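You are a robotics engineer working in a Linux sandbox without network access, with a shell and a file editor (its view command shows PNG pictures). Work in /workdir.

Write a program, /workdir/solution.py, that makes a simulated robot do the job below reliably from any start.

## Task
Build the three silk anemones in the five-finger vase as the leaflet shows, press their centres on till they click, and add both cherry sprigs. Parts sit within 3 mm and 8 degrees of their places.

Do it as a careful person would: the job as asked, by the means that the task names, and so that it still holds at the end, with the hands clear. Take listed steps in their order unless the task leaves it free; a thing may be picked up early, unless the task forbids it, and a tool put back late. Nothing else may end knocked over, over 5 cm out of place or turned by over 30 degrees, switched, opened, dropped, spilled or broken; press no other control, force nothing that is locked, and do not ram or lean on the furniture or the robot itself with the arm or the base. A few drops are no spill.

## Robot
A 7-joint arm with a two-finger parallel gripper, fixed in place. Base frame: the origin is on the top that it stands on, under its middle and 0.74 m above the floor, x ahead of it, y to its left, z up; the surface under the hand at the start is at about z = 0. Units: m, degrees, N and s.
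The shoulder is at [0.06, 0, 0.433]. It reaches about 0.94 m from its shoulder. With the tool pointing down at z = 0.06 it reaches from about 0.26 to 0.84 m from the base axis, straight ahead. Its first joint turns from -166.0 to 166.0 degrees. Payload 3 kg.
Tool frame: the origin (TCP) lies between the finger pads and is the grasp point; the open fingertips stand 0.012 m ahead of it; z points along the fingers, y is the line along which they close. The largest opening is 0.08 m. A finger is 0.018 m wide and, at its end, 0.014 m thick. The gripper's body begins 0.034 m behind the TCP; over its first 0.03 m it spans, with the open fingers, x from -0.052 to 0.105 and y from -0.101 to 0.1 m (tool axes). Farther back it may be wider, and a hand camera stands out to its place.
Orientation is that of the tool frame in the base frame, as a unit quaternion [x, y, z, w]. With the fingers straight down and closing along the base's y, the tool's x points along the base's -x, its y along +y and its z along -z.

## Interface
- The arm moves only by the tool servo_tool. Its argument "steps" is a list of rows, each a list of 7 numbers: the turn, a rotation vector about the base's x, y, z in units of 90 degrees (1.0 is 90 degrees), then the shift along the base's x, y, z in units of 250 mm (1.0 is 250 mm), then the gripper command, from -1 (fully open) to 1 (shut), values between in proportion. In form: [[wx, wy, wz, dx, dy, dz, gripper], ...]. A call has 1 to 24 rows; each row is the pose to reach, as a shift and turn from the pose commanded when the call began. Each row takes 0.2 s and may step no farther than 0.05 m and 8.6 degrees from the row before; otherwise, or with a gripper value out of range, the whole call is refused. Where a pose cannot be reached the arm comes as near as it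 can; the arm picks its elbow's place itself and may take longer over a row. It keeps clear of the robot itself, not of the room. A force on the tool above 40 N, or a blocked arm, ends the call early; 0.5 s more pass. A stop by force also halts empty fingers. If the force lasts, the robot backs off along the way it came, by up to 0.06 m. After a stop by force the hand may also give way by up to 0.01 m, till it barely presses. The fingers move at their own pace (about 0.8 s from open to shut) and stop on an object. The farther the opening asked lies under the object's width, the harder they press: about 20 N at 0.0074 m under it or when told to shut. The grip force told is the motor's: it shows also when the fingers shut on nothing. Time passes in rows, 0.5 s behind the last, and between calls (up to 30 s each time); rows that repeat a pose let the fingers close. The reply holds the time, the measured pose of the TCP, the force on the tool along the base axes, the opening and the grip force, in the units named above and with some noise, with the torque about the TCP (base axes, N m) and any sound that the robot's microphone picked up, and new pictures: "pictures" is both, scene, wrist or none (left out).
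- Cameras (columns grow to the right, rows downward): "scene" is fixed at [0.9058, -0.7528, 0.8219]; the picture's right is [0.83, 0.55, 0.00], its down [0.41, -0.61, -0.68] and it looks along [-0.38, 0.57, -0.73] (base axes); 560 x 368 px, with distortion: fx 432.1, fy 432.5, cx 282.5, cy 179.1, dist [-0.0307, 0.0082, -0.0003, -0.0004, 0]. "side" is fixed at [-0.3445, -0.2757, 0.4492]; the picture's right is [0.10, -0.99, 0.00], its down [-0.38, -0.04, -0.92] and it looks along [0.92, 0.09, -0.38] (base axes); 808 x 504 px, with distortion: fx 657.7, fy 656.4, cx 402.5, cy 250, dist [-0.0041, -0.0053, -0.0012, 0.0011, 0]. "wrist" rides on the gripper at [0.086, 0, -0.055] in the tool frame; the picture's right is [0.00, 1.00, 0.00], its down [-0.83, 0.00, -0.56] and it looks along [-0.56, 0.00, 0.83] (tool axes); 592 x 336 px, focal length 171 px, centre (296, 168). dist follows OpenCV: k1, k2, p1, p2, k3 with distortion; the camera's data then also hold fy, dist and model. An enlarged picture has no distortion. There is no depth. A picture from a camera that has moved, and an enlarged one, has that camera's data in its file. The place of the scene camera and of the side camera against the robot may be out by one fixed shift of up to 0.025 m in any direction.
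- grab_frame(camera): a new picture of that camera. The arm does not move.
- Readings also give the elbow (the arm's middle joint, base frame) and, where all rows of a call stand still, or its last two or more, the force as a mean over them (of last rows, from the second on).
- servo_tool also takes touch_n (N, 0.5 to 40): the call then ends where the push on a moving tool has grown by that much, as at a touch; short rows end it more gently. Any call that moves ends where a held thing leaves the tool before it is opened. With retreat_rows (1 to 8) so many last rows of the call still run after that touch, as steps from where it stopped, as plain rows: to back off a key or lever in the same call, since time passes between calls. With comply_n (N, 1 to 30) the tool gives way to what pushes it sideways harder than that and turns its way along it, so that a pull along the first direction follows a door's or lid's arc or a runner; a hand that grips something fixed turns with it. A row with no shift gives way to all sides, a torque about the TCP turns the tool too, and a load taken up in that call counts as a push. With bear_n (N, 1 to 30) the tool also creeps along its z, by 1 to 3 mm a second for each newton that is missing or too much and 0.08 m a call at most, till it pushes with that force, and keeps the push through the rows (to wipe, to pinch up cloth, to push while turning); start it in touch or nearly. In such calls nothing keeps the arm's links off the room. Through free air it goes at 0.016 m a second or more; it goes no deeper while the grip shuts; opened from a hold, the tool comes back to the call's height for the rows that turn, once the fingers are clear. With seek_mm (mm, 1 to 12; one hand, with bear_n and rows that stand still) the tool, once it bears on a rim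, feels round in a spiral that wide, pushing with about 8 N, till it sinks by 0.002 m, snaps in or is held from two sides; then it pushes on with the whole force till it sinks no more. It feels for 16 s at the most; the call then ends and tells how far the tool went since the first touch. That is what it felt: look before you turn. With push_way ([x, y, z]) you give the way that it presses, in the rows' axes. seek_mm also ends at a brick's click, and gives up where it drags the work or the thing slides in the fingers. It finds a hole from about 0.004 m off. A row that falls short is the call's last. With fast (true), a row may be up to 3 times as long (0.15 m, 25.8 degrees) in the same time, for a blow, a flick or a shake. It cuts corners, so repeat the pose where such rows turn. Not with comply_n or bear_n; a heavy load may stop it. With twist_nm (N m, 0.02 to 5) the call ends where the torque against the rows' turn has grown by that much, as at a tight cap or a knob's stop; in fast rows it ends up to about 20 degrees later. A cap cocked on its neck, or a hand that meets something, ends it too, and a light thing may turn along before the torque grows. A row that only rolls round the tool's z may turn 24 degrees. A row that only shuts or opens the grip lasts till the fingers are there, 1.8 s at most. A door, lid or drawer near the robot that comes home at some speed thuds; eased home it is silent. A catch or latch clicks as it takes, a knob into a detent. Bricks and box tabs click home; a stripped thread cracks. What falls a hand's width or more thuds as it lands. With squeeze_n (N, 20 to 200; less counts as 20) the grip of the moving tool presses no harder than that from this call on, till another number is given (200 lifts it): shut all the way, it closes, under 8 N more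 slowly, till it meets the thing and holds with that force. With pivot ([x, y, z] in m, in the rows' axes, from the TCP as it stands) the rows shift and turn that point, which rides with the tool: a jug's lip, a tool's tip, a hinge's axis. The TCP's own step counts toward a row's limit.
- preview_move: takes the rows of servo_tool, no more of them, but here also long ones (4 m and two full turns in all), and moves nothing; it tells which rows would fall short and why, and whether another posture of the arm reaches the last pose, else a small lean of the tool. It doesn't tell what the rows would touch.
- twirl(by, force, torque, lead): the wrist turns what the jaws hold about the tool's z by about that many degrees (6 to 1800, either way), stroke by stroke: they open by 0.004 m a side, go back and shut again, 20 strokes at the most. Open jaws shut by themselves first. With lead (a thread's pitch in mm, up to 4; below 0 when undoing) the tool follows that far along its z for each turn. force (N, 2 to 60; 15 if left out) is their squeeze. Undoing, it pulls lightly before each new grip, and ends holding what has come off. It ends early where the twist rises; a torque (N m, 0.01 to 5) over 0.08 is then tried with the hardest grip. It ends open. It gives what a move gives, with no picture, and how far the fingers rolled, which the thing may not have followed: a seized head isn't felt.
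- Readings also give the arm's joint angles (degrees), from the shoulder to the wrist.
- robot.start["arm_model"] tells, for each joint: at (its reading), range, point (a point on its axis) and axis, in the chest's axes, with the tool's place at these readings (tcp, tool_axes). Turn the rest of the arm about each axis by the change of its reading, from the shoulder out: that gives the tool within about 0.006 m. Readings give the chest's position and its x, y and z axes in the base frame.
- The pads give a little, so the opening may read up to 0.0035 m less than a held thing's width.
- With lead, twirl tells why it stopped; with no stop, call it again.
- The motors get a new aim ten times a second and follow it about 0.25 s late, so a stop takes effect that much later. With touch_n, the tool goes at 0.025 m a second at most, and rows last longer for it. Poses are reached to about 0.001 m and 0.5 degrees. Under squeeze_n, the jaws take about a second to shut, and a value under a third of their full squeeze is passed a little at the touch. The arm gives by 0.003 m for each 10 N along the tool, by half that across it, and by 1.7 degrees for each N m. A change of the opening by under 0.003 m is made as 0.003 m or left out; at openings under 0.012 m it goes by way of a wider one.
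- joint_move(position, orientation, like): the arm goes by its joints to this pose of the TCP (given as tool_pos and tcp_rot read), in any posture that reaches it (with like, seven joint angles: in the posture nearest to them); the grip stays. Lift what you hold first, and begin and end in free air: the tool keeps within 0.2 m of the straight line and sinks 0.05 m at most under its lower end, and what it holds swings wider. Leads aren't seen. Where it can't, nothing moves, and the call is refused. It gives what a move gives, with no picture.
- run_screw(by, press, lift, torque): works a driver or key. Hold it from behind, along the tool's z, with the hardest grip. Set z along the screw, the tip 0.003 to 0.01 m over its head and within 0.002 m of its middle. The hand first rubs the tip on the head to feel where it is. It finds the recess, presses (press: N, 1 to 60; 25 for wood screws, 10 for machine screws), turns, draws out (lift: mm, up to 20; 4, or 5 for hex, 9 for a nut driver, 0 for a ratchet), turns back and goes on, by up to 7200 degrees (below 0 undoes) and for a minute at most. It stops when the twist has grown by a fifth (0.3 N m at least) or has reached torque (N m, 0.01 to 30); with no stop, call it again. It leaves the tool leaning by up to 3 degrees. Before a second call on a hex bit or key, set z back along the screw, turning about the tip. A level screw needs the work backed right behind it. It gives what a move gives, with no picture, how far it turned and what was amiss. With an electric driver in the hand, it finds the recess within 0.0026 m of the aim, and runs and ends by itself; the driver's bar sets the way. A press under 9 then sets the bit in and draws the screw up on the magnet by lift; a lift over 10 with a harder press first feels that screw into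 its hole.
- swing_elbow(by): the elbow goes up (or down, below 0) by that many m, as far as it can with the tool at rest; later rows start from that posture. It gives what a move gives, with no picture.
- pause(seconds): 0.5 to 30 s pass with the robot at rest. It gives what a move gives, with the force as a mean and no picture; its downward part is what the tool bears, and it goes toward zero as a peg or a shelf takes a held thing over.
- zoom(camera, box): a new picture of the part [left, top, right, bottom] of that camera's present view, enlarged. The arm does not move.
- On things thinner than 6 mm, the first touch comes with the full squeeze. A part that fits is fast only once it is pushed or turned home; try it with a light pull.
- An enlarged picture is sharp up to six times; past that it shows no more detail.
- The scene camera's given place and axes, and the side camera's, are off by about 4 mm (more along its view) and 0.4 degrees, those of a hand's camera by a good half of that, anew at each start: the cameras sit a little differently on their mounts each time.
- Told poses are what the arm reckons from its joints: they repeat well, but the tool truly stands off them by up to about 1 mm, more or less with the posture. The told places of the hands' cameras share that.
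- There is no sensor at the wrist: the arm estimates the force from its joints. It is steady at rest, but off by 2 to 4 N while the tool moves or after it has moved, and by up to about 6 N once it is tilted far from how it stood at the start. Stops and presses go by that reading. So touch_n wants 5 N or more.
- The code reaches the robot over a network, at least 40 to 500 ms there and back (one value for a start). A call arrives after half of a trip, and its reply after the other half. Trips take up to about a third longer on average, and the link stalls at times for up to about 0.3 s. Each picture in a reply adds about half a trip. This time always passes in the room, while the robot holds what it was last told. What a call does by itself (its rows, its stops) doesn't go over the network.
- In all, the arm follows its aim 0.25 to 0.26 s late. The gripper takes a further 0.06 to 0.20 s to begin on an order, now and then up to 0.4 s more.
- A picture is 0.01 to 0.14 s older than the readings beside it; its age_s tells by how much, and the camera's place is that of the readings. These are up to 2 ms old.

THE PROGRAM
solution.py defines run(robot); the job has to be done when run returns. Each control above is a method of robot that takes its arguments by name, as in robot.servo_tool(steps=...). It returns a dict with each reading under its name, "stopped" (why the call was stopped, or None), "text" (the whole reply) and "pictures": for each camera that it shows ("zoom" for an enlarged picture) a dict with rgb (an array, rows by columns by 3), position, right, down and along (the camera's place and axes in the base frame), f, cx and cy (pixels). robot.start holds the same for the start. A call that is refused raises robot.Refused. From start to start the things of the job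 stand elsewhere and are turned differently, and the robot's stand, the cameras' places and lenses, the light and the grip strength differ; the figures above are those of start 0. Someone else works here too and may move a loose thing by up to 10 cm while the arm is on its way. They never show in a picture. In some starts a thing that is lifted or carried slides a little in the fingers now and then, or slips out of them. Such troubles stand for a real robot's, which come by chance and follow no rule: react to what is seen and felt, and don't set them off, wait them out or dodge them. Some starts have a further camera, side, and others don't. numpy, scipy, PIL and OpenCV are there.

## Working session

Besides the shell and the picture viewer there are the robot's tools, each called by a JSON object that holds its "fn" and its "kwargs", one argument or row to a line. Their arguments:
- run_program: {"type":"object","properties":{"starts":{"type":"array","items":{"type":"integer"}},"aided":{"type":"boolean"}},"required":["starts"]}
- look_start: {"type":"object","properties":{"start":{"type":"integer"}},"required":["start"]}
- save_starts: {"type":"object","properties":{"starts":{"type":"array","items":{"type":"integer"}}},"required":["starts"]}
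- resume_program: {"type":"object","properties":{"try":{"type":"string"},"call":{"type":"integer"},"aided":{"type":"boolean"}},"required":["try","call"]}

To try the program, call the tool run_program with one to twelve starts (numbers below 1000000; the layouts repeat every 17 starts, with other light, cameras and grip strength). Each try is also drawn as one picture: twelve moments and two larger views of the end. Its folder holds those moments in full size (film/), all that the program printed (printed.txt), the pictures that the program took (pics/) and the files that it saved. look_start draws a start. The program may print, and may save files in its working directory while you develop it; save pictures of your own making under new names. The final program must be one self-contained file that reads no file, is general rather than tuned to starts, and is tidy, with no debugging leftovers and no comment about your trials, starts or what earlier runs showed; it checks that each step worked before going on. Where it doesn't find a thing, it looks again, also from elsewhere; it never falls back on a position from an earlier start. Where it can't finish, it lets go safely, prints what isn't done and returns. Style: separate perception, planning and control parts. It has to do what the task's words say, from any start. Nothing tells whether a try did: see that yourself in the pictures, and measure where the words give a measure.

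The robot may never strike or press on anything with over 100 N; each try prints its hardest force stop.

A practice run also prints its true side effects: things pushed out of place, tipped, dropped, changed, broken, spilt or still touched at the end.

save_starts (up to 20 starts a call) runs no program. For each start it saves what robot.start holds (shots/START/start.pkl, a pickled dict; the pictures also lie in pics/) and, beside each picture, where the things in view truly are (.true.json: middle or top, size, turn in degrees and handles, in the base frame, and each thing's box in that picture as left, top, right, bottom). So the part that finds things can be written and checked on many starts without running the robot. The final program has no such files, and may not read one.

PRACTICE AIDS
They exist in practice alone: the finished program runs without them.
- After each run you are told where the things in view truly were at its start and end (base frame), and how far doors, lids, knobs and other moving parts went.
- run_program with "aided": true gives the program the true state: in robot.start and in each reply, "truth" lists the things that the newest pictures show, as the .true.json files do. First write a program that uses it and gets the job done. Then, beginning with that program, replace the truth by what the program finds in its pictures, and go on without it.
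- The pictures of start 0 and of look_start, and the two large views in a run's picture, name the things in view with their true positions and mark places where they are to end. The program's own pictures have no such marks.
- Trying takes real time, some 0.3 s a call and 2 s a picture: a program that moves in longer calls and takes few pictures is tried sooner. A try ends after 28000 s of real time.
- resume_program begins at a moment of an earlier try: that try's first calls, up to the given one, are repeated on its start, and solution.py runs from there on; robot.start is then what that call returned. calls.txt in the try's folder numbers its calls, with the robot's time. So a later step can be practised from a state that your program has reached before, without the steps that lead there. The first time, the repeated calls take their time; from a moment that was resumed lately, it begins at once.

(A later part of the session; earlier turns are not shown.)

```bash
cd /workdir; cat dev/src/26_parts.py
```

```text
def rod_edges(picture, spot, pieces, low, **traits):
    """The silhouette of convex pieces on one axis, from a height up; each piece has a weight."""
    edges = []
    for outline, weight in pieces:
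        if outline[-1][0] > low + 0.002:
            cut = ((low, outline[0][1]),) + outline[1:] if outline[0][0] < low else outline
            edge = outline_edge(picture, spot, cut, **traits)
            keep = (edge.points - spot.foot) @ spot.axis > (low + 0.0005 if low else -1)
            for other, _ in pieces:
                if other is not outline and other[-1][0] > low + 0.002:
                    keep &= ~covered(picture, edge.points, spot, other)
            edges.append(replace(edge.only(keep), weight=weight))
    return edges


def foot_edge(picture, kind, spot):
    """The end of a rod, as far as it shows past the rod's wider top."""
    top, traits = (kind.outline[2:], {"darker": True}) if kind is SPRIG else (kind.outline[1:], {"colour": "olive"})
    edge = circle_edge(picture, spot, 0.0005, SHAFT_RADIUS, 36, **traits)
    down = unit(picture.project(spot.foot) - picture.project(spot.at(0.01)))
    edge = replace(edge.only(edge.normals @ down > 0.4), weight=0.4)
    return edge.only(~covered(picture, edge.points, spot, top) & ~picture.behind_hand(edge.points))


def tip_edge(picture, kind, spot):
    """The end of a stem's pin; in the shade of the fingers it has no colour."""
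    edge = outline_edge(picture, spot, kind.outline[5:], 32, darker=True)
    up = unit(picture.project(spot.at(kind.height)) - picture.project(spot.at(kind.height - 0.01)))
    return replace(edge.only(edge.normals @ up > 0.5), weight=0.3)


def foot_shows(picture, kind, spot, blockers):
    edge = foot_edge(picture, kind, spot)
    edge = edge.only(~hidden_by(blockers, picture.eye, edge.points))
    if edge.weight < 0.2 or not picture.inside(picture.project(edge.points), 3).all():
        return False
    found, strength = nearest_steps(picture, edge, 1.5)
    if edge.colour:
        strength *= 1 - picture.sample(picture.colour("green"), found + 4 * edge.normals)
    return strength.mean() > 0.45


def stick_edges(picture, part, spot):
    """The edges of a stem or a sprig; where it stands in a hole, that hole's rim is one of them."""
    kind = part.kind
    if part.sunk:
        end = circle_edge(picture, spot, part.sunk, Rack.BORE_RADIUS, 24, darker=True, weight=0.5)
        end = end.only(~covered(picture, end.points, spot, ((part.sunk, SHAFT_RADIUS), (0.06, SHAFT_RADIUS)), 0.0)
                       & ~covered(picture, end.points, spot, kind.outline[2:], 0.002))
    else:
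        end = foot_edge(picture, kind, spot)
    if kind in STEMS:
        shaft, collar, pin = ((0, SHAFT_RADIUS), kind.outline[1]), kind.outline[1:4], kind.outline[4:]
        ends = [end] if part.sunk else [end, tip_edge(picture, kind, spot)]
        return ends + rod_edges(picture, spot, [(shaft, 0.35), (collar, 0.3), (pin, 0.35)], part.sunk, colour="olive")
    head = outline_edge(picture, spot, kind.outline[2:], colour="pink", weight=0.3, rough=True)
    shaft = rod_edges(picture, spot, [(((0, 0.0037), (0.066, SHAFT_RADIUS)), 0.9)], part.sunk, darker=True)[0]
    return [end, head, shaft.only(~covered(picture, shaft.points, spot, kind.outline[2:], 0.003))]


def centre_edges(picture, spot):
    """Its string of gold beads, and its dark outline away from them."""
    beads = circle_edge(picture, spot, BEADS_HEIGHT, BEADS_RADIUS, 48, colour="gold", beads=True, weight=0.7)
    body = outline_edge(picture, spot, CENTRE.outline, darker=True, weight=0.8)
    heights = (body.points - spot.foot) @ spot.axis
    return [beads.only(~hidden_by(balls(spot.at(np.array([0.006, 0.0115])), 0.0085), picture.eye, beads.points)),
            body.only((heights < 0.006) | (heights > 0.0145)), replace(body, rough=True, weight=0.3)]


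def part_edges(picture, part, spot):
    """The edges of a part at this spot."""
    kind = part.kind
    if kind in RODS:
        return stick_edges(picture, part, spot)
    if kind is CENTRE:
        return centre_edges(picture, spot)
    facing = unit(picture.eye - spot.foot) @ spot.axis
    weight = min(1, 2 * abs(facing))
    hole = circle_edge(picture, spot, kind.rise if facing > 0 else COUNTERSINK, HOLE_RADIUS, 24,
                       darker=True, weight=0.4 * weight)
    if kind is CALYX and facing < -0.4:
        return [circle_edge(picture, spot, *kind.outline[1], 64, colour="green", weight=0.4), hole,
                circle_edge(picture, spot, 0.0, HOLE_RADIUS + COUNTERSINK, 32, weight=0.2)]
    if kind is CALYX:
        rim = (circle_edge(picture, spot, kind.rise, 0.0135, 64) if facing > 0.4
               else outline_edge(picture, spot, kind.outline))
        return [replace(rim, colour="green", weight=0.6), hole]
    hub = circle_edge(picture, spot, kind.rise if facing > 0 else 0.0, HUB_RADIUS, 48, weight=0.6 * weight)
    petals = outline_edge(picture, spot, [(height - 0.001, radius - 0.001) for height, radius in kind.outline[1:]],
                          colour=part.colour if part.colour in COLOURS else "plain", weight=0.6, rough=True)
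    return [petals] + [edge.only(seen_through(picture, edge.points, spot, kind.height - 0.001, kind.radius - 0.001)
                                 | (facing < 0)) for edge in (hub, hole)]


def fit_part(part, pictures, frame, spread, radius, blockers=()):
    """Where the pictures show the part, and the fit."""
    fit = Fit(lambda picture, move: part_edges(picture, part, part.spot.in_base(move)),
              pictures, frame, spread, blockers=blockers).run(radius)
    return part.spot.in_base(fit.move), fit


def fit_resting(part, picture, radius, blockers):
    """Fit a part on the table or in the rack; a rod that has dropped back into its hole may lean there."""
    upright = part.spot.axis[2] > 0.9
    lean, spin = 1.5 if part.sunk else 0.0, 0.0 if upright else 4.0
    frame = Pose(part.spot.at(part.sunk) if upright else part.middle, np.eye(3))

    def fit_at(spot):
        return fit_part(replace(part, spot=spot), [picture], frame, [radius / 2, radius / 2, 0.0002, lean, lean, spin],
                        radius, blockers)
    first = fit_at(part.spot)
    if not part.sunk or first[1].support > 0.6:
        return first
    axes = unit(UP + heading(YAWS[::4]) * np.tan(np.radians(Rack.LEAN)))
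    best = max((fit_at(Spot(frame.p - axis * part.sunk, axis)) for axis in axes), key=lambda found: found[1].score)
    return best if best[1].score > first[1].score + 0.15 else first


def blossoms_show(picture, spot):
    """Whether a sprig's head shows at this spot; from above it hides the shaft."""
    return np.mean(picture.colour_at("pink", circle(spot.at(0.1), spot.axis, 0.006, 16), 0.0)) > 0.4


def fit_from(part, start, picture, spread, radius, blockers=()):
    """Fit a held part, beginning with it at this spot."""
    fit = Fit(lambda picture, move: part_edges(picture, part, start.in_base(move)), [picture], picture.tool, spread,
              blockers=blockers)
    fit.search(radius).refine((9, 7, 6, 5, 4, 3, 2.5, 2))
    return start.in_base(fit.move), fit


def swung(spot, tool, roll, swing):
    """The spot turned between the fingers by these degrees."""
    R = turn(tool.R @ np.radians([roll, swing, 0]))
    return spot.in_base(Pose(tool.p - R @ tool.p, R))


def slid(kind, spot, picture, length):
    """A held rod slid down by this length and swung so that its foot shows at the same place."""
    sight, grip = unit(spot.foot - picture.eye), spot.at(kind.hold)
    foot = spot.foot + sight * length / max(-sight @ spot.axis, 0.3)
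    return Spot(foot, unit(grip - foot))


def fit_held_rod(part, picture, blockers):
    """The nearest swing at which the rod's foot shows; a stem's collar and tip then tell how far it has slid."""
    def sound(found):
        return found[1].support > SURE and foot_shows(picture, part.kind, found[0], blockers)
    first = fit_part(part, [picture], picture.tool, [0.001, 0.0007, 0.001, 1.5, 2, 0], 0.005, blockers)
    others = (fit_from(part, swung(part.spot, picture.tool, 0, swing), picture, [0.002, 0.002, 0.004, 3, 3, 0], 0.004,
                       blockers) for size in range(0, 28, 3) for swing in {size, -size})
    better = (other for other in others if other[1].merit > first[1].merit + 0.08)
    spot, fit = best = next(filter(sound, chain([first], better)), first)
    for length in np.arange(-0.008, 0.021, 0.004) if part.kind in STEMS and fit.support < 0.85 else ():
        other = fit_from(part, slid(part.kind, spot, picture, length), picture, [0.001] * 3 + [1, 1, 0], 0.002,
                         blockers)
        if sound(other) and other[1].merit > max(fit.merit + 0.1, best[1].merit):
            best = other
    return best


def fit_held(part, picture, blockers):
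    """Where the part sits in the fingers; it may have slid or swung since it was last seen."""
    if part.kind in RODS:
        return fit_held_rod(part, picture, blockers)
    spot, best = fit_part(part, [picture], picture.tool, [0.002, 0.0007, 0.001, 1.5, 4, 0], 0.005)
    score = best.score + 0.06
    for roll, swing in [(roll, swing) for swing in (0, -16, 16, -32, 32) for roll in (0, -12, 12)]:
        if best.support > 0.72:
            break
        other, fit = fit_from(part, swung(part.spot, picture.tool, roll, swing), picture,
                              [0.005, 0.002, 0.005, 12, 12, 0], 0.012)
        if fit.score - 0.002 * abs(swing) > score:
            spot, best, score = other, fit, fit.score - 0.002 * abs(swing)
    return spot, best


def shaft_share(part, picture, points, blockers):
    """The share of these places at which a rod like this one shows; a half if they are out of sight."""
    points = points[~picture.behind_hand(points, 0.0015) & ~hidden_by(blockers, picture.eye, points)
                    & picture.inside(picture.project(points))]
    if len(points) < 3:
        return 0.5
    if part.kind in STEMS:
        return np.mean(picture.colour_at("green", points) > 0.4)
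    side = unit(np.cross(part.spot.axis, picture.eye - points[0])) * 0.0065
    middle, left, right, bark = (picture.sample(picture.tones, picture.project(where))[:, 2] for where in (
        points, points - side, points + side, part.spot.at(part.sunk + np.linspace(0.002, 0.03, 15))))
    stands_out = (middle < np.minimum(left, right) - 0.15) | (middle < np.maximum(left, right) - 0.6)
    return np.mean(stands_out & (middle < np.percentile(bark, 80) + 0.25) | (picture.colour_at("pink", points) > 0.4))


def still_held(part, picture, blockers):
    """False where the picture shows that the held part has left its spot: a rod has to end where it should."""
    if part.kind in RODS:
        end, axis = part.spot.at(part.sunk), part.spot.axis
        beyond = unit(np.cross(axis, np.cross(picture.eye - end, axis)))
        own, past = (shaft_share(part, picture, segment(end + way * near, end + way * far, 0.0007), blockers)
                     for way, near, far in ((axis, 0.002, 0.012), (beyond, 0.0075, 0.011)))
        return own >= 0.5 >= past
    spot, fit = fit_part(part, [picture], picture.tool, [0.002, 0.001, 0.001, 3, 4, 0], 0.005)
    return fit.support > 0.3 and np.linalg.norm(np.cross(spot.foot - part.spot.foot, part.spot.axis)) < 0.003


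def fit_mouth(mouth, pictures, radius, blockers=()):
    fit = Fit(lambda picture, move: mouth_edges(picture, mouth.in_base(move)), pictures,
              Pose(mouth.foot, np.eye(3)), [radius / 2, radius / 2, 0.0002, 0, 0, 0], blockers=blockers).run(radius)
    return mouth.in_base(fit.move), fit


def fit_pin(stack, pictures, radius, blockers=()):
    """Fit the stem by its pin and by the topmost of the parts on it."""
    stem, top = stack[0], stack[-1]

    def edges_of(picture, move):
        spot = stem.spot.in_base(move)
        if top is stem:
            return part_edges(picture, stem, spot)
        pin = stem.kind.outline[4:]
        low = (top.spot.at(top.kind.rise) - stem.spot.foot) @ stem.spot.axis
        edges = rod_edges(picture, spot, [(pin, 1.0)], low, colour="green")
        return edges + [replace(edge, weight=edge.weight * 0.5).only(~covered(picture, edge.points, spot, pin))
                        for edge in part_edges(picture, top, top.spot.in_base(move))]
    frame = Pose(stem.spot.at(stem.sunk), frame_about(stem.spot.axis))
    spread = [radius / 4, radius / 4, 0.0003, 0.7, 0.7, 0]
    return max((Fit(edges_of, pictures, frame, spread, blockers=blockers).run(reach) for reach in (radius, radius / 3)),
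               key=lambda fit: fit.support)


def sits_home(part, stack, pictures, blockers):
    """Whether the pictures show the part at its spot on top of the stack, or in the empty tube."""
    if part.kind is SPRIG:
        return all(blossoms_show(picture, part.spot) for picture in pictures)
    frame = Pose(part.spot.at(part.sunk), frame_about(part.spot.axis))
    if part.kind in STEMS:
        return fit_part(part, pictures, frame, [0.0005, 0.0005, 0.002, 1, 1, 0], 0.006, blockers)[1].support > 0.35
    stem, bare = stack[0], part.kind is not CENTRE

    def edges_of(picture, move):
        return [edge.only(~(bare & covered(picture, edge.points, stem.spot, stem.kind.outline[4:])))
                for edge in part_edges(picture, part, part.spot.in_base(move))]
    aside = 0.0004 * len(pictures)
    fit = Fit(edges_of, pictures, frame, [aside, aside, 0.004, 2, 2, 0], blockers=blockers).run(0.006)
    spot = part.spot.in_base(fit.move)
    height = (spot.foot - part.spot.foot) @ part.spot.axis
    return (fit.support > 0.35 and angle_between(spot.axis, part.spot.axis) < 10
            and (abs(height) < 0.0023 if bare else -0.004 < height < 0.008))


def resting_spots(kind, place, pictures):
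    """The ways in which a part that shows at this place may lie there, the likeliest first."""
    if kind in RODS:
        seen_at, test = (0.092, ("bark", 0.005, 0.06)) if kind is SPRIG else (kind.height / 2, ("green", 0.01, 0.11))
        spots = [Spot(place + UP * 0.006 - axis * seen_at, axis) for axis in heading(np.radians(range(0, 360, 4)))]
        evidence = np.array([rod_evidence(pictures, spot, *test) for spot in spots])
        evidence = ndimage.gaussian_filter1d(evidence, 1.5, mode="wrap")
        peaks = np.flatnonzero(evidence == ndimage.maximum_filter1d(evidence, 15, mode="wrap"))
        return [Spot(spots[i].at(slide), spots[i].axis)
                for i in peaks[np.argsort(-evidence[peaks])[:2]] for slide in (0.0, -0.022, 0.022)]
    tilts, sides = (np.radians([40, 75, 105, 140]), YAWS[::4]) if kind in RINGS else ([np.pi / 2], YAWS[::2])
    axes = [UP, -UP] + [UP * np.cos(tilt) + side * np.sin(tilt) for tilt in tilts for side in heading(sides)]
    return [resting(kind, place, axis) for axis in axes]


def resting(kind, middle, axis):
    """The spot at which the part lies on the table with its middle over a place."""
    lowest = min(height * axis[2] - radius * np.hypot(*axis[:2]) for height, radius in kind.outline)
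    return Spot((middle - axis * kind.height / 2) * [1, 1, 0] - UP * lowest, axis)


def petals_match(ring, pictures):
    """Whether petals of the ring's colour reach as far as its rim, and no farther."""
    def share(grow):
        rim = circle(ring.spot.at(ring.kind.height - 0.002), ring.spot.axis, ring.kind.radius + grow, 24)
        return np.mean([picture.sample(likeness(picture, ring.colour), picture.project(rim)) for picture in pictures])
    return share(-0.005) > 0.45 > share(0.004)


def fit_fallen(kind, colour, spots, pictures, blockers):
    """The part as it lies, fitted from the best of several first guesses; None if none holds.

    Each picture rates a fit by itself, as views from different postures differ by a millimetre or two.
    """
    found, score = None, 0.3
    spreads = [[0.008, 0.008, 0.001, 1.5, 1.5, 6], [0.008] * 3 + [6] * 3] if kind in RODS else [[0.008] * 3 + [12] * 3]
    for spread, start in product(spreads, spots):
        part = Part(kind, colour, start)
        frame = Pose(part.middle, np.eye(3))
        fit = fit_part(part, pictures, frame, spread, 0.016, blockers)[1]
        part.spot = start.in_base(fit.refine((6, 5, 4, 3, 2.5, 2)).move)
        views = [fit_part(part, [picture], frame, [0.001] * 3 + [2] * 3, 0.003, blockers)[1] for picture in pictures]
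        lowest = part.spheres()[:, 2].min()
        rating = np.mean([view.score for view in views]) - 30 * max(lowest - 0.003, -0.002 - lowest, 0.0)
        if (rating > score and min(view.support for view in views) > 0.25
                and (kind not in RINGS or petals_match(part, pictures))):
            found, score = part, rating
        if score > 0.75:
            break
    if found and found.spheres()[:, 2].min() < 0.003:
        axis = found.spot.axis
        found.spot = resting(kind, found.middle, UP * np.sign(axis[2]) if abs(axis[2]) > 0.985 else axis)
    return found


# ======================================================================================
# Perception: what is known of the room
# ======================================================================================

@dataclass
class Scene:
    table: Table = None
    vase: Vase = None
    rack: Rack = None
    leaflet: Leaflet = None
    loose: list = field(default_factory=list)
    stacks: list = field(default_factory=lambda: [[] for _ in range(5)])   # what each tube holds, from below

    @property
    def parts(self):
        return self.loose + [part for stack in self.stacks for part in stack]

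    @property
    def known(self):
        return all(thing is not None for thing in (self.vase, self.rack, self.leaflet))

    def stock(self, kind, colour):
        return [part for part in self.loose if part.kind is kind and part.colour == colour]

    def spheres(self, without=()):
        things = [thing for thing in [self.vase, self.rack, self.leaflet] + self.parts
                  if thing is not None and not any(thing is other for other in without)]
        return np.vstack([thing.spheres() for thing in things])

    def screens(self, without=()):
        """What may hide a thing from the camera."""
        return np.vstack([robot_stand(), self.spheres(without) + [0, 0, 0, 0.001]])

    def walls(self):
        """The room's walls run along the table behind the leaflet and past the end it stands at."""
        table = self.table
        along, across, _ = np.sign(table.local(self.leaflet.middle + self.leaflet.across * Leaflet.DEPTH))
        plate = np.array(STAND)[CORNERS, np.arange(3)]
        end = max(Table.HALF[0] + 0.07, (along * table.local(plate)[:, 0]).max() + 0.03)
        return [(table.share(0, across), -across * table.across),
                (table.place([along * end, 0, 0]), -along * table.along)]

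    def entry(self, tube):
        """What the next part of this tube goes to first: the mouth, or the tip of the stem's pin."""
        stack = self.stacks[tube]
        return Spot(stack[0].spot.at(stack[0].kind.height), stack[0].spot.axis) if stack else self.vase.mouth(tube)

    def seat(self, tube, kind):
        """Where the next part of this tube belongs."""
        stack = self.stacks[tube]
        if not stack:
            mouth = self.vase.mouth(tube)
            return Spot(mouth.at(-Vase.DEPTH), mouth.axis)
        stem = stack[0]
        below = sum(part.kind.rise + part.kind.play for part in stack)
        return Spot(stem.spot.at(stem.kind.height - PIN_LENGTH + below + kind.play), stem.spot.axis)

    def move_stack(self, tube, move):
        for part in self.stacks[tube]:
            part.spot = part.spot.in_base(move)

    def move_vase(self, vase):
        """The vase is the same either way round; it keeps the nearer of the two headings."""
        self.vase = self.vase or vase
        spin = turn(UP * ((vase.yaw - self.vase.yaw + np.pi / 2) % np.pi - np.pi / 2))
        move = Pose(vase.middle - spin @ self.vase.middle, spin)
        self.vase = Vase(vase.middle, self.vase.yaw + rotvec_of(spin)[2])
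        for tube in range(5):
            self.move_stack(tube, move)
```

```bash
cd /workdir; cat dev/src/50_task.py
```

```text
# ======================================================================================
# The job
# ======================================================================================

@dataclass(frozen=True)
class Step:
    tube: int
    kind: Kind
    colour: str

    def __str__(self):
        return f"{Part(self.kind, self.colour, None)} for tube {self.tube + 1}"


FLOWERS = {0: "red", 4: "blue", 2: "white"}    # tube and colour; the tall middle one is dressed last
STEPS = ([Step(2, LONG_STEM, "green"), Step(0, SHORT_STEM, "green"), Step(4, SHORT_STEM, "green")]
         + [Step(tube, kind, colour or petals)
            for kind, colour in ((CALYX, "green"), (LARGE_RING, None), (SMALL_RING, None), (CENTRE, "dark"))
            for tube, petals in FLOWERS.items()]
         + [Step(1, SPRIG, "pink"), Step(3, SPRIG, "pink")])


class Job:
    ATTEMPTS = 12

    def __init__(self, robot):
        self.first_pictures = [Picture(data) for data in robot.start["pictures"].values()]
        self.scene = Scene()
        self.mover = Mover(robot, self.scene)
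        self.arm, self.planner, self.lookout = self.mover.arm, self.mover.planner, Lookout(self.mover)
        self.todo = list(STEPS)
        self.failed_grasps, self.failed_placings = [], []    # the tool's rotations that didn't work in this step

    # ---- picking up ----

    def restock(self, kind, colour, near=None):
        """Find the parts of this sort that are still needed but not known."""
        needed = sum(step.kind is kind and step.colour == colour and not self.placed(step) for step in self.todo)
        for _ in range(needed):
            if len(self.scene.stock(kind, colour)) >= needed or not self.lookout.find(kind, colour, near):
                break

    def plan_grasp(self, part, grasp, without=()):
        return self.planner.grasp(self.mover.space([part, *without]), part, grasp, self.arm.q, self.failed_grasps)

    def any_grasp(self, parts, without=()):
        """One of the parts and a plan for taking it, if only to move it; None if there is none."""
        grasps = chain(((part, grasp) for part in parts for grasp in grasps_of(part)),
                       ((part, grasp) for part in parts
                        for grasp in makeshift_grasps_of(part, self.mover.space([part, *without]).spheres)))
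        options = ((part, self.plan_grasp(part, grasp, without)) for part, grasp in grasps)
        return next((option for option in options if option[1]), None)

    def in_the_way(self, part):
        """The loose parts round this one that keep the hand from it."""
        others = sorted(self.scene.loose, key=lambda other: np.linalg.norm((other.middle - part.middle)[:2]))[1:5]
        if not self.any_grasp([part], others):
            return []
        for other in others[::-1]:
            rest = [kept for kept in others if kept is not other]
            if rest and self.any_grasp([part], rest):
                others = rest
        return others

    def choose(self, step, parts):
        """The part and the plan for taking it that serve best for both taking and placing."""
        best, placings = (np.inf, None, None), {}
        for part, grasp in sorted(((part, grasp) for part in parts for grasp in grasps_of(part)),
                                  key=lambda option: abs(pitch_of(option[1].held))):
            pitch = round(pitch_of(grasp.held))
            cost = abs(pitch) * 0.05
            if cost >= best[0] or not step.kind.pitches[0] <= pitch <= step.kind.pitches[1]:
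                continue
            if pitch not in placings:
                placings[pitch] = self.plan_placing(step.tube, step.kind, grasp.held)
            cost += placings[pitch].cost if placings[pitch] else np.inf
            plan = cost < best[0] and self.plan_grasp(part, grasp)
            if plan and cost + plan.cost < best[0]:
                best = (cost + plan.cost, part, plan)
        return best[1:]

    def pick(self, part, plan):
        arm, mover, kind, held = self.arm, self.mover, part.kind, part.spot.in_tool(plan.work)
        self.failed_grasps.append(plan.work.R)
        arm.grip(plan.opening)
        mover.travel(plan)
        in_sight = self.lookout.measure(part, 0.012)
        if not in_sight:
            self.lookout.confirm(part)
            mover.travel(plan)
        back = plan.ready.p - plan.work.p
        grasp = pose_holding(held, part.spot, plan.work.R)
        arm.line(grasp.shifted(back * 0.6), rest=0)
        try:
            if not arm.line(grasp, touch_n=8):
                raise Missing(part, part.middle) if arm.touched else Trouble(f"the arm doesn't reach the {part}")
            if not self.lookout.measure(part, 0.004) and in_sight:
                raise Missing(part, part.middle)
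            arm.settle(pose_holding(held, part.spot, plan.work.R))
            arm.grip(0.0)
            if not kind.widths[0] < arm.opening < kind.widths[1]:
                arm.grip(plan.opening)
                raise Missing(part, part.middle)
            mover.part, mover.held = part, once_gripped(kind, part.spot.in_tool(arm.pose))
            self.scene.loose.remove(part)
            self.failed_grasps.pop()
        finally:
            arm.line(arm.aim.shifted(back), step=0.01)
        mover.check_hold()

    def set_down(self):
        """Leave the held part on a free place of the table; returns that place."""
        arm, mover, part, held = self.arm, self.mover, self.mover.part, self.mover.held
        plan = self.planner.setting_down(mover.space(), self.scene.table, part.kind, held, arm.q)
        mover.travel(plan)
        self.failed_grasps.append(plan.work.R)
        for _ in range(5):
            arm.line(plan.work, touch_n=6)
            place = held.in_base(arm.pose).at(part.kind.height / 2)
            mover.let_go()
            if part.kind in RINGS:    # the table pushes off a rim that clings to a pad
                arm.line(plan.work.shifted(UP * (lowest_height(UP @ plan.work.R) - plan.work.p[2])), step=0.003)
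                arm.grip(Arm.FULL_OPENING)
            arm.line(plan.ready)
            if not mover.catches(part, held):
                return place
        raise Trouble(f"the {part} doesn't leave the fingers")

    def shift(self, parts):
        """Move one of the parts to where, or turn it so that, it can be taken better; else one that is in the way."""
        option = self.any_grasp(parts) or self.any_grasp(self.in_the_way(parts[0]))
        if option is None:
            raise Lost("it is out of the hand's reach")
        self.pick(*option)
        self.restock(option[0].kind, option[0].colour, self.set_down())

    def shut_in(self, part):
        """Whether the growing flowers would keep the hand from this part."""
        later = replace(self.scene, loose=[], stacks=[[] for _ in self.scene.stacks])
        for step in STEPS[:max(i for i, step in enumerate(STEPS) if step.kind is part.kind)]:
            later.stacks[step.tube].append(Part(step.kind, step.colour, later.seat(step.tube, step.kind)))
        space = Space(self.mover.kin, later.spheres(), later.walls())
        return not any(self.planner.grasp(space, part, grasp, self.arm.q) for grasp in grasps_of(part))

    def clear_tight_places(self):
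        """Move away the parts that would get shut in; one that turns up elsewhere is judged anew."""
        judged = set()
        for _ in range(4):
            for part in [part for part in self.scene.loose if not part.sunk and part not in judged]:
                judged.add(part)
                try:
                    if part in self.scene.loose and self.shut_in(part):
                        self.shift([part])
                except Trouble as trouble:
                    self.mend(trouble)

    def take(self, step):
        """Get a part into the hand so that it can be put in place, or at least nearer to that."""
        if not self.scene.stock(step.kind, step.colour):
            self.restock(step.kind, step.colour)
        parts = self.scene.stock(step.kind, step.colour)
        if not parts:
            raise Lost("it isn't to be seen")
        part, plan = self.choose(step, parts)
        if plan:
            self.pick(part, plan)
        else:
            self.shift(parts)

    # ---- putting in place ----

    def placed(self, step):
        return any(part.kind is step.kind for part in self.scene.stacks[step.tube])

    def plan_placing(self, tube, kind, held, squeeze=0.0):
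        scene, entry = self.scene, self.scene.entry(tube)
        home = (entry.foot - scene.seat(tube, kind).foot) @ entry.axis
        return self.planner.placing(self.mover.space(scene.stacks[tube][:1]), kind, held, entry,
                                    (least_depth(kind), home), self.arm.q, self.failed_placings, squeeze)

    def bring(self, tube):
        """Carry the held part over its place; the depth that it may go to, None if it can't be made out."""
        mover = self.mover
        for _ in range(4):
            if self.arm.opening < mover.part.kind.widths[0]:
                raise Trouble(f"the {mover.part} hangs askew in the fingers")
            plan, entry = self.plan_placing(tube, mover.part.kind, mover.held, 0.002), self.scene.entry(tube)
            if plan is None:
                raise Trouble(f"no way to put the {mover.part} in place")
            depth = (entry.foot - plan.work.to_base(mover.held.foot)) @ entry.axis
            mover.travel(plan)
            moved = self.lookout.measure_held()
            if moved is None or moved < 0.004:
                return None if moved is None else depth
        return None

    def insert(self, tube, entry, depth, wary):
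        """Lower the held part into the tube or onto the pin; whether it went far enough.

        When wary, the hand looks at the part on the way and backs out if it has moved in the fingers.
        """
        arm, mover, kind = self.arm, self.mover, self.mover.part.kind
        least = least_depth(kind)
        enough = max(least, depth - 0.009) if kind in RODS else least    # a rod that jams isn't in line with its tube

        def reached():
            mover.check_hold()
            return (entry.foot - arm.pose.to_base(mover.held.foot)) @ entry.axis

        def sound():
            return not wary or self.lookout.still_holds(tube, reached())
        level = pose_holding(mover.held, entry, arm.pose.R)
        above = level.shifted(entry.axis * ((arm.pose.p - level.p) @ entry.axis))
        near = level.shifted(entry.axis * 0.003)
        arm.line(above, rest=0)
        if not arm.line(near, step=0.005, touch_n=8):
            if reached() < -0.004 and arm.touched:
                mover.held = Spot(mover.held.at(reached()), mover.held.axis)
        elif arm.settle(near) and sound():
            bottom = arm.aim.shifted(-entry.axis * (0.003 + depth))
            for _ in range(2):
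                arm.line(bottom, step=0.004, touch_n=8)
                if not least < reached() < depth - 0.003:
                    break
            if reached() > enough - 0.0005 and sound():
                return True
        arm.line(above)
        mover.check_hold()
        return False

    def seated(self, step):
        """The step's part as it would sit home."""
        sunk = Vase.DEPTH - Vase.FUNNEL_DEPTH if step.kind in RODS else 0.0
        return Part(step.kind, step.colour, self.scene.seat(step.tube, step.kind), sunk)

    def release(self, step):
        """Let the part drop home and draw back; False if it has stayed in the fingers."""
        arm, mover, part, held = self.arm, self.mover, self.seated(step), self.mover.held
        mover.let_go()
        arm.line(arm.aim.shifted(part.spot.axis * HOVER), step=0.015)
        if self.lookout.sees_home(step.tube, part):
            self.scene.stacks[step.tube].append(part)
            return True
        if not mover.catches(part, held):
            raise Missing(part, part.spot.foot)
        return False

    def place(self, step):
        doubts = 0
        for attempt in range(6):
            depth = self.bring(step.tube)
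            entry = None if depth is None else self.lookout.measure_entry(step.tube)
            if entry and self.insert(step.tube, entry, depth, attempt < 4):
                if self.release(step):
                    return
                if step.kind in RINGS:
                    break
            self.failed_placings.append(self.arm.pose.R)
            doubts += depth is not None and (entry is None or step.kind in RODS)
            if doubts == 2:
                raise VaseMoved("the vase isn't where it was")
        raise Trouble(f"the {self.mover.part} doesn't go on")

    def press(self, tube):
        """Press the centre on till it clicks."""
        arm, stack = self.arm, self.scene.stacks[tube]
        centre, axis = stack[-1], stack[-1].spot.axis
        arm.grip(0.0)
        plan = self.planner.pressing(self.mover.space([stack[0], centre]),
                                     Spot(centre.spot.at(CENTRE.height), axis), arm.q)
        self.mover.travel(plan)
        arm.line(plan.work.shifted(axis * 0.008))
        for force in (12, 16, 20, 25):
            arm.line(plan.work.shifted(-axis * 0.012), step=0.003, touch_n=force)
            if arm.clicked:
                break
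        arm.line(plan.ready)
        if not arm.clicked:
            raise Missing(stack.pop(), centre.spot.foot)

    # ---- the order of the work ----

    def mend(self, trouble, step=None):
        """Bring the scene and the hand into a state from which the work can go on."""
        scene, part = self.scene, self.mover.part
        if isinstance(trouble, VaseMoved):
            self.lookout.look_again(doubt_vase=True)
        elif part is not None:
            self.restock(part.kind, part.colour, self.set_down())
        elif isinstance(trouble, Missing):
            if trouble.part in scene.loose:
                scene.loose.remove(trouble.part)
            elif step and np.linalg.norm((trouble.near - scene.entry(step.tube).foot)[:2]) < 0.06:
                part = self.seated(step)
                scene.stacks[step.tube].append(part)
                if not self.lookout.sees_home(step.tube, part, from_sides=True):
                    scene.stacks[step.tube].pop()
            self.restock(trouble.part.kind, trouble.part.colour, trouble.near)

    def do_step(self, step):
        """Returns None when the step is done, else what kept it from being done."""
        trouble, self.failed_grasps, self.failed_placings, self.arm.clicked = None, [], [], False
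        for _ in range(self.ATTEMPTS):
            try:
                if trouble:
                    self.mend(trouble, step)
                    trouble = None
                if not self.placed(step) and self.mover.part is None:
                    self.take(step)
                if self.mover.part is not None:
                    self.place(step)
                if self.placed(step):
                    if step.kind is CENTRE and not self.arm.clicked:
                        self.press(step.tube)
                    return None
            except Lost as lost:
                return lost
            except Trouble as new:
                trouble = new
        return trouble or Trouble("it can't be taken so that it would go on")

    def empty_hand(self):
        """Put down whatever the hand still holds: on a free place, else gently on what lies under it."""
        arm, mover = self.arm, self.mover
        with suppress(Trouble):
            if mover.part is not None:
                self.set_down()
        with suppress(Trouble):
            if mover.part is not None:
                start = arm.aim
                arm.line(start.shifted(UP * (0.02 - start.p[2])), touch_n=6)
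                mover.let_go()
                arm.line(start)

    def prepare(self):
        self.lookout.survey(self.first_pictures)
        try:
            for step in STEPS:
                self.restock(step.kind, step.colour)
            self.clear_tight_places()
        except Trouble:
            self.empty_hand()

    def run(self):
        try:
            self.prepare()
        except Trouble as trouble:
            return print(f"Nothing is done: {trouble}.")
        spoilt = set()
        for step in STEPS:
            trouble = "the part under it is lacking" if step.tube in spoilt else self.do_step(step)
            self.todo.remove(step)
            if trouble:
                spoilt.add(step.tube)
                self.empty_hand()
                print(f"Not done: the {step}: {trouble}.")
        with suppress(Trouble):
            self.mover.withdraw()
        if not spoilt:
            print("Done: three anemones and two sprigs stand in the vase.")


def run(robot):
    Job(robot).run()
```

```bash
cd /workdir; cat dev/src/40_control.py dev/src/42_mover.py; sed -n 1,131p dev/src/20_pictures.py
```

```text
# ======================================================================================
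# Control: moving
# ======================================================================================

class Trouble(Exception):
    """A step didn't work out."""


class Missing(Trouble):
    """A part isn't where it was thought to be; it may lie near this place."""

    def __init__(self, part, near):
        super().__init__(f"the {part} isn't where it should be")
        self.part, self.near = part, near


class Lost(Trouble):
    """A part is nowhere that the hand could take it from."""


class VaseMoved(Trouble):
    """The vase doesn't show where it was."""


class Arm:
    """The robot's controls in metres and poses, with the pose it was last told kept track of."""

    FULL_OPENING, SHUT = 0.08, 0.001
    FINEST = 5500.0      # pixels for a metre; finer pictures show more than the known shapes hold

    def __init__(self, robot):
        self.robot = robot
        self.clicked = self.touched = False
        self._read(robot.start)
        self.aim = self.pose
        self.asked = min(self.opening, self.FULL_OPENING)
        self.camera_error, self.cast = np.zeros(6), None
        self.lens = Picture(robot.start["pictures"]["wrist"])
        self.mount = Pose(self.pose.to_tool(self.lens.eye), self.pose.R.T @ self.lens.R)

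    def _read(self, reply):
        self.pose = Pose(np.array(reply["tool_pos"], float), Rotation.from_quat(reply["tcp_rot"]).as_matrix())
        self.q = np.radians(reply["joint angles"])
        self.opening = reply["grip_width"]
        self.force = np.array(reply["contact_force"], float)
        self.slipped = "left the tool" in reply["text"]
        self.clicked |= "snap" in reply["text"]

    def _servo(self, rows, end, **options):
        """Send the rows; True if all of them ran."""
        before = self.pose, self.q
        reply = self.robot.servo_tool(steps=[[float(x) for x in row] for row in rows], **options)
        self._read(reply)
        if "arm was blocked" in reply["text"]:
            self.joint_move(*before)
            raise Trouble("the arm is blocked")
        self.touched = bool(reply["stopped"]) and not self.slipped
        cut_short = bool(reply["stopped"]) or "out of reach" in reply["text"]
        give = 0.003 + 0.0004 * np.linalg.norm(self.force)
        if cut_short or np.linalg.norm(self.pose.p - end.p) > give:
            self.aim = self.pose
            return False
        self.aim = end
        return True

    def _rows(self, target, step):
        shift, spin = target.p - self.aim.p, rotvec_of(target.R @ self.aim.R.T)
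        count = max(1, int(np.ceil(max(np.linalg.norm(shift) / step, np.degrees(np.linalg.norm(spin)) / 6))))
        grip = float(np.clip(1 - 2 * self.asked / self.FULL_OPENING, -1, 1))
        shares = np.arange(1, count + 1) / count
        return [[*(spin * s / (np.pi / 2)), *(shift * s / 0.25), grip] for s in shares], shift, spin

    def line(self, target, step=0.02, rest=1, **options):
        """Straight move; False if a touch, a force or the arm's reach ended it early."""
        while True:
            rows, shift, spin = self._rows(target, step)
            if len(rows) + rest <= 24:
                return self._servo(rows + rows[-1:] * rest, target, **options)
            share = min(20, len(rows) - 1) / len(rows)
            end = Pose(self.aim.p + shift * share, turn(spin * share) @ self.aim.R)
            if not self._servo(rows[:min(20, len(rows) - 1)], end, **options):
                return False

    def settle(self, target, within=0.0003, tries=3):
        """Go to the target and take out what the joints' friction leaves over."""
        if not self.line(target):
            return False
        for _ in range(tries):
            miss = target.p - self.pose.p
            if np.linalg.norm(miss) < within * 1.5:
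                break
            if not self.line(self.aim.shifted(miss * 0.8)):
                return False
        return True

    def grip(self, opening, **options):
        self.asked = opening
        self.line(self.aim, rest=2, **options)

    def ease_open(self, opening):
        """Open in small steps, so that what was held doesn't follow a finger."""
        widths = np.linspace(self.opening, opening, max(2, int((opening - self.opening) / 0.004) + 1))[1:]
        self.asked = opening
        self._servo([[0] * 6 + [1 - 2 * width / self.FULL_OPENING] for width in (*widths, opening)], self.aim)

    def joint_move(self, pose, q):
        """Whether the arm arrived; None if it refused to go."""
        try:
            reply = self.robot.joint_move(position=[float(x) for x in pose.p],
                                          orientation=[float(x) for x in Rotation.from_matrix(pose.R).as_quat()],
                                          like=[float(x) for x in np.degrees(q)])
        except self.robot.Refused:
            return None
        self._read(reply)
        arrived = not reply["stopped"] and np.linalg.norm(self.pose.p - pose.p) < 0.004
        self.aim = pose if arrived else self.pose
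        return arrived

    def _pixels(self, points):
        self.lens.told = Pose(self.pose.to_base(self.mount.p), self.pose.R @ self.mount.R)
        return np.clip(self.lens.correct(self.camera_error).project(points), 0, self.lens.size)

    def _zoom(self, middle, factor):
        half = self.lens.size / factor / 2
        middle = np.clip(middle, half, self.lens.size - half)
        reply = self.robot.zoom(camera="wrist", box=[float(x) for x in (*(middle - half), *(middle + half))])
        return Picture(reply["pictures"]["zoom"], self.camera_error, self.pose, self.opening, self.cast)

    def look(self, points):
        """A picture of the hand's camera, enlarged so far as these points stay in it."""
        uv = self._pixels(points)
        factor = (self.lens.size / np.maximum(np.ptp(uv, axis=0), 1)).min()
        factor = min(factor, self.FINEST / self.lens.scale(np.mean(points, 0)))
        return self._zoom((uv.min(0) + uv.max(0)) / 2, np.clip(factor, 1.05, 6.0))

    def look_ahead(self, target):
        """All that the hand's camera sees short of the fingers, round the target."""
        return self._zoom([self._pixels(target)[0], 0.0], 1.56)

    def look_from_afar(self):
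        """Pictures of the cameras that are fixed in the room."""
        names = [name for name in self.robot.start["pictures"] if name != "wrist"]
        return [Picture(self.robot.grab_frame(camera=name)["pictures"][name]) for name in names]


class Mover:
    """Takes the hand, with what it holds, through the known scene."""

    def __init__(self, robot, scene):
        self.arm, self.kin, self.scene = Arm(robot), Kinematics(robot.start), scene
        self.planner = Planner(self.kin, self.arm.mount)
        self.part = self.held = None     # what the fingers hold, and its spot in tool axes
        self.trail = []                  # the postures that the arm has passed through

    @property
    def load(self):
        return None if self.part is None else Load(self.part.kind, self.held)

    def space(self, without=()):
        return Space(self.kin, self.scene.spheres(without), self.scene.walls(), self.scene.table)

    def unknown_space(self):
        """Before the room is known: high over the table, and inside each long edge that may have a wall."""
        table = self.scene.table
        walls = [(table.share(0, side) - side * table.across * 0.02, -side * table.across) for side in (1, -1)]
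        walls = [wall for wall in walls
                 if Space(self.kin, [], [wall]).gap(self.arm.q[None], Arm.FULL_OPENING)[0] > -0.06]
        lid = sheet(table.share(-1, -1) + UP * 0.2, *(2 * Table.HALF[:, None] * [table.along, table.across]), 0.08)
        lid = lid[np.linalg.norm((lid - self.kin.shoulder)[:, :2], axis=1) > 0.2]
        return Space(self.kin, balls(lid, 0.06), walls)

    def check_hold(self):
        if self.part is not None and (self.arm.slipped or self.arm.opening < self.part.kind.widths[0]):
            self.arm.grip(0.0)
            if self.arm.opening < Arm.SHUT:
                part, near = self.part, self.held.in_base(self.arm.pose).foot
                self.part = self.held = None
                raise Missing(part, near)

    def let_go(self):
        width = open_width(self.part.kind)
        self.part = self.held = None
        self.arm.ease_open(width)

    def catches(self, part, held):
        """Shut the fingers to feel whether the part that they let go has stayed between them."""
        self.arm.grip(0.0)
        if self.arm.opening > Arm.SHUT:
            self.part, self.held = part, held
        return self.part is not None

    def rise(self, height):
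        self.arm.line(self.arm.aim.shifted(UP * max(height - self.arm.aim.p[2], 0.0)), rest=0)

    def withdraw(self):
        """Take the hand well away from the flowers."""
        arm, yaws = self.arm, YAWS[::2]
        if not self.reach(self.planner.view(self.space(), self.scene.vase.mouth(2).at(0.1), 0.3, yaws, (35, 25, 45),
                                            arm.q, arm.opening, self.load, np.zeros(len(yaws)))):
            self.rise(0.3)

    def reach(self, plan, space=None):
        """Go to the plan's pose in free air; whether there was a way."""
        way = plan and find_way(space or self.space(), self.arm.opening, self.load, self.arm.q, plan.q, self.trail)
        return bool(way) and all(self._hop(q) for q in way)

    def travel(self, plan):
        if not self.reach(plan):
            raise Trouble("no free way for the arm")

    def _hop(self, q, splits=3):
        """One straight move of the joints; in halves where the arm won't take it whole."""
        arm, pose = self.arm, self.kin.forward(q)
        arrived = arm.joint_move(pose, q)
        if arrived is None and splits:
            return self._hop((arm.q + q) / 2, splits - 1) and self._hop(q, splits - 1)
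        if arrived is None:
            arrived = arm.line(pose)
        self.trail.append(arm.q)
        self.check_hold()
        return arrived

# ======================================================================================
# Perception: pictures and colours
# ======================================================================================

# For each colour, the margins by which the tones a and b lie inside its bounds.
COLOURS = {
    "table": lambda a, b: [(a - 0.075) / 0.05, (b + 0.24) / 0.08, (0.16 - b) / 0.1, (a + b + 0.05) / 0.07],
    "red": lambda a, b: [(-0.5 - a) / 0.3, (b + 0.38) / 0.1, (0.2 - b) / 0.08],
    "blue": lambda a, b: [(b - 0.24) / 0.16, (a + 0.08) / 0.1],
    "green": lambda a, b: [(-0.25 - b) / 0.12, (a - 0.06) / 0.08],
    "olive": lambda a, b: [(-0.22 - b) / 0.08, (a + 0.05) / 0.05],    # green, also where the vase's light tints it
    "pink": lambda a, b: [(-0.25 - a) / 0.12, (a + 0.85) / 0.2, (b + 0.01) / 0.06],
    "wood": lambda a, b: [(-0.04 - a) / 0.08, (-0.3 - b) / 0.1],
    "bark": lambda a, b: [(-0.12 - a) / 0.1, (0.02 - b) / 0.1],
    "gold": lambda a, b: [(-0.04 - a) / 0.08, (-0.55 - b) / 0.15],
    "dark": lambda a, b: [(0.03 - a) / 0.06, (a + 0.35) / 0.08, (b + 0.2) / 0.08, (0.3 - b) / 0.08],
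    "plain": lambda a, b: [(0.075 - a) / 0.05, (a + 0.3) / 0.08, (b + 0.38) / 0.08, (0.26 - b) / 0.08],
}


class Picture:
    """A picture with its camera. Pixel coordinates have the first pixel's middle at (0.5, 0.5)."""

    def __init__(self, data, error=None, tool=None, opening=None, cast=None):
        self.data, self.tool, self.opening, self.cast = data, tool, opening, cast
        self.rgb = np.asarray(data["rgb"])
        self.size = np.array(self.rgb.shape[1::-1], float)
        self.focal = np.array([data["f"], data.get("fy", data["f"])], float)
        self.centre = np.array([data["cx"], data["cy"]], float)
        self.dist = data.get("dist")
        self._colours = {}
        u, _, v = np.linalg.svd(np.stack([data["right"], data["down"], data["along"]], 1))
        self.told = Pose(np.array(data["position"], float), u @ v)
        self.correct(np.zeros(6) if error is None else error)

    def correct(self, error):
        """Apply the camera's mounting error: a shift and a turn in its own axes."""
        self.error, self.eye, self.R = error, self.told.to_base(error[:3]), self.told.R @ turn(error[3:])
        return self

    def project(self, points):
        local = (np.asarray(points) - self.eye) @ self.R
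        xy = local[..., :2] / np.maximum(local[..., 2:], 1e-4)
        if self.dist is not None:
            k1, k2, p1, p2, k3 = self.dist
            x, y = np.moveaxis(np.clip(xy, -1.6, 1.6), -1, 0)
            r2 = x * x + y * y
            xy = xy * (1 + r2 * (k1 + r2 * (k2 + r2 * k3)))[..., None] + np.stack(
                [2 * p1 * x * y + p2 * (r2 + 2 * x * x), p1 * (r2 + 2 * y * y) + 2 * p2 * x * y], -1)
        return self.centre + self.focal * xy

    def rays(self, uv):
        xy = (np.asarray(uv) - self.centre) / self.focal
        return unit(np.concatenate([xy, np.ones_like(xy[..., :1])], -1) @ self.R.T)

    def on_plane(self, uv, point, normal=UP):
        rays = self.rays(uv)
        return self.eye + rays * (((point - self.eye) @ normal) / (rays @ normal))[..., None]

    def inside(self, uv, border=1.0):
        return np.all((uv > border) & (uv < self.size - border), -1)

    def scale(self, point):
        """Pixels for a metre at this point."""
        return self.focal[0] / max((point - self.eye) @ self.R[:, 2], 1e-3)

    def sample(self, image, uv):
        """Values of an image of this picture's size at many places."""
        flat = np.clip(np.reshape(uv, (-1, 2)) - 0.5, -9, 9000).astype(np.float32)
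        count, width = len(flat), 512
        flat = np.resize(flat, (-(-max(count, 1) // width), width, 2))
        values = cv2.remap(image, flat, None, cv2.INTER_LINEAR, borderMode=cv2.BORDER_REPLICATE)
        return values.reshape((-1,) + image.shape[2:])[:count].reshape(np.shape(uv)[:-1] + image.shape[2:])

    def behind_hand(self, points, grow=0.0006):
        """Which points the robot's own fingers or hand cover in this picture."""
        hidden = np.zeros(np.shape(points)[:-1], bool)
        if self.tool is None:
            return hidden
        eye = self.tool.to_tool(self.eye)
        way = self.tool.to_tool(points) - eye
        way = np.where(np.abs(way) < 1e-9, 1e-9, way)
        for low, high in hand_boxes(self.opening)[:7]:
            a, b = (low - grow - eye) / way, (high + grow - eye) / way
            enter, leave = np.minimum(a, b).max(-1), np.maximum(a, b).min(-1)
            hidden |= (enter < leave) & (enter > 0) & (enter < 1)
        return hidden

    def mask_of(self, spheres, grow):
        """An image that is 1 where the spheres show."""
        mask = np.zeros(self.rgb.shape[:2], np.float32)
        depths = (spheres[:, :3] - self.eye) @ self.R[:, 2]
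        for uv, radius, depth in zip(self.project(spheres[:, :3]), spheres[:, 3] + grow, depths):
            if depth > 0.03:
                cv2.circle(mask, (int(uv[0]), int(uv[1])), int(radius * self.focal[0] / depth + 0.5), 1, -1)
        return mask

    @cached_property
    def smooth(self):
        return cv2.GaussianBlur(self.rgb.astype(np.float32), (0, 0), 0.7)

    @cached_property
    def raw_tones(self):
        """Log of green over red, of blue over green and of the brightest channel."""
        logs = np.log(self.smooth + 4)
        return np.dstack([logs[..., 1] - logs[..., 0], logs[..., 2] - logs[..., 1], logs.max(2)])

    def own_cast(self):
        """How far the tones of the table, the greenest wide surface in view, are off their due."""
        a, b = self.raw_tones[..., 0], self.raw_tones[..., 1]
        teal = (a > 0.05) & (np.abs(b) < 0.22) & (a + b > -0.06)
        if teal.mean() < 0.03:
            return np.zeros(3)
        teal &= a > np.percentile(a[teal], 85) - 0.1
        return np.array([np.median(a[teal]) - 0.22, np.median(b[teal]) + 0.05, 0.0])

    @cached_property
    def tones(self):
        return (self.raw_tones - (self.own_cast() if self.cast is None else self.cast)).astype(np.float32)

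    def colour(self, name):
        """1 where the picture clearly has this colour, 0 where it clearly has not."""
        if name not in self._colours:
            margins = COLOURS[name](self.tones[..., 0], self.tones[..., 1])
            self._colours[name] = np.clip(0.5 + np.minimum.reduce(margins) / 2, 0, 1).astype(np.float32)
        return self._colours[name]

    def colour_at(self, name, points, unseen=np.nan):
        uv = self.project(points)
        return np.where(self.inside(uv), self.sample(self.colour(name), uv), unseen)
```

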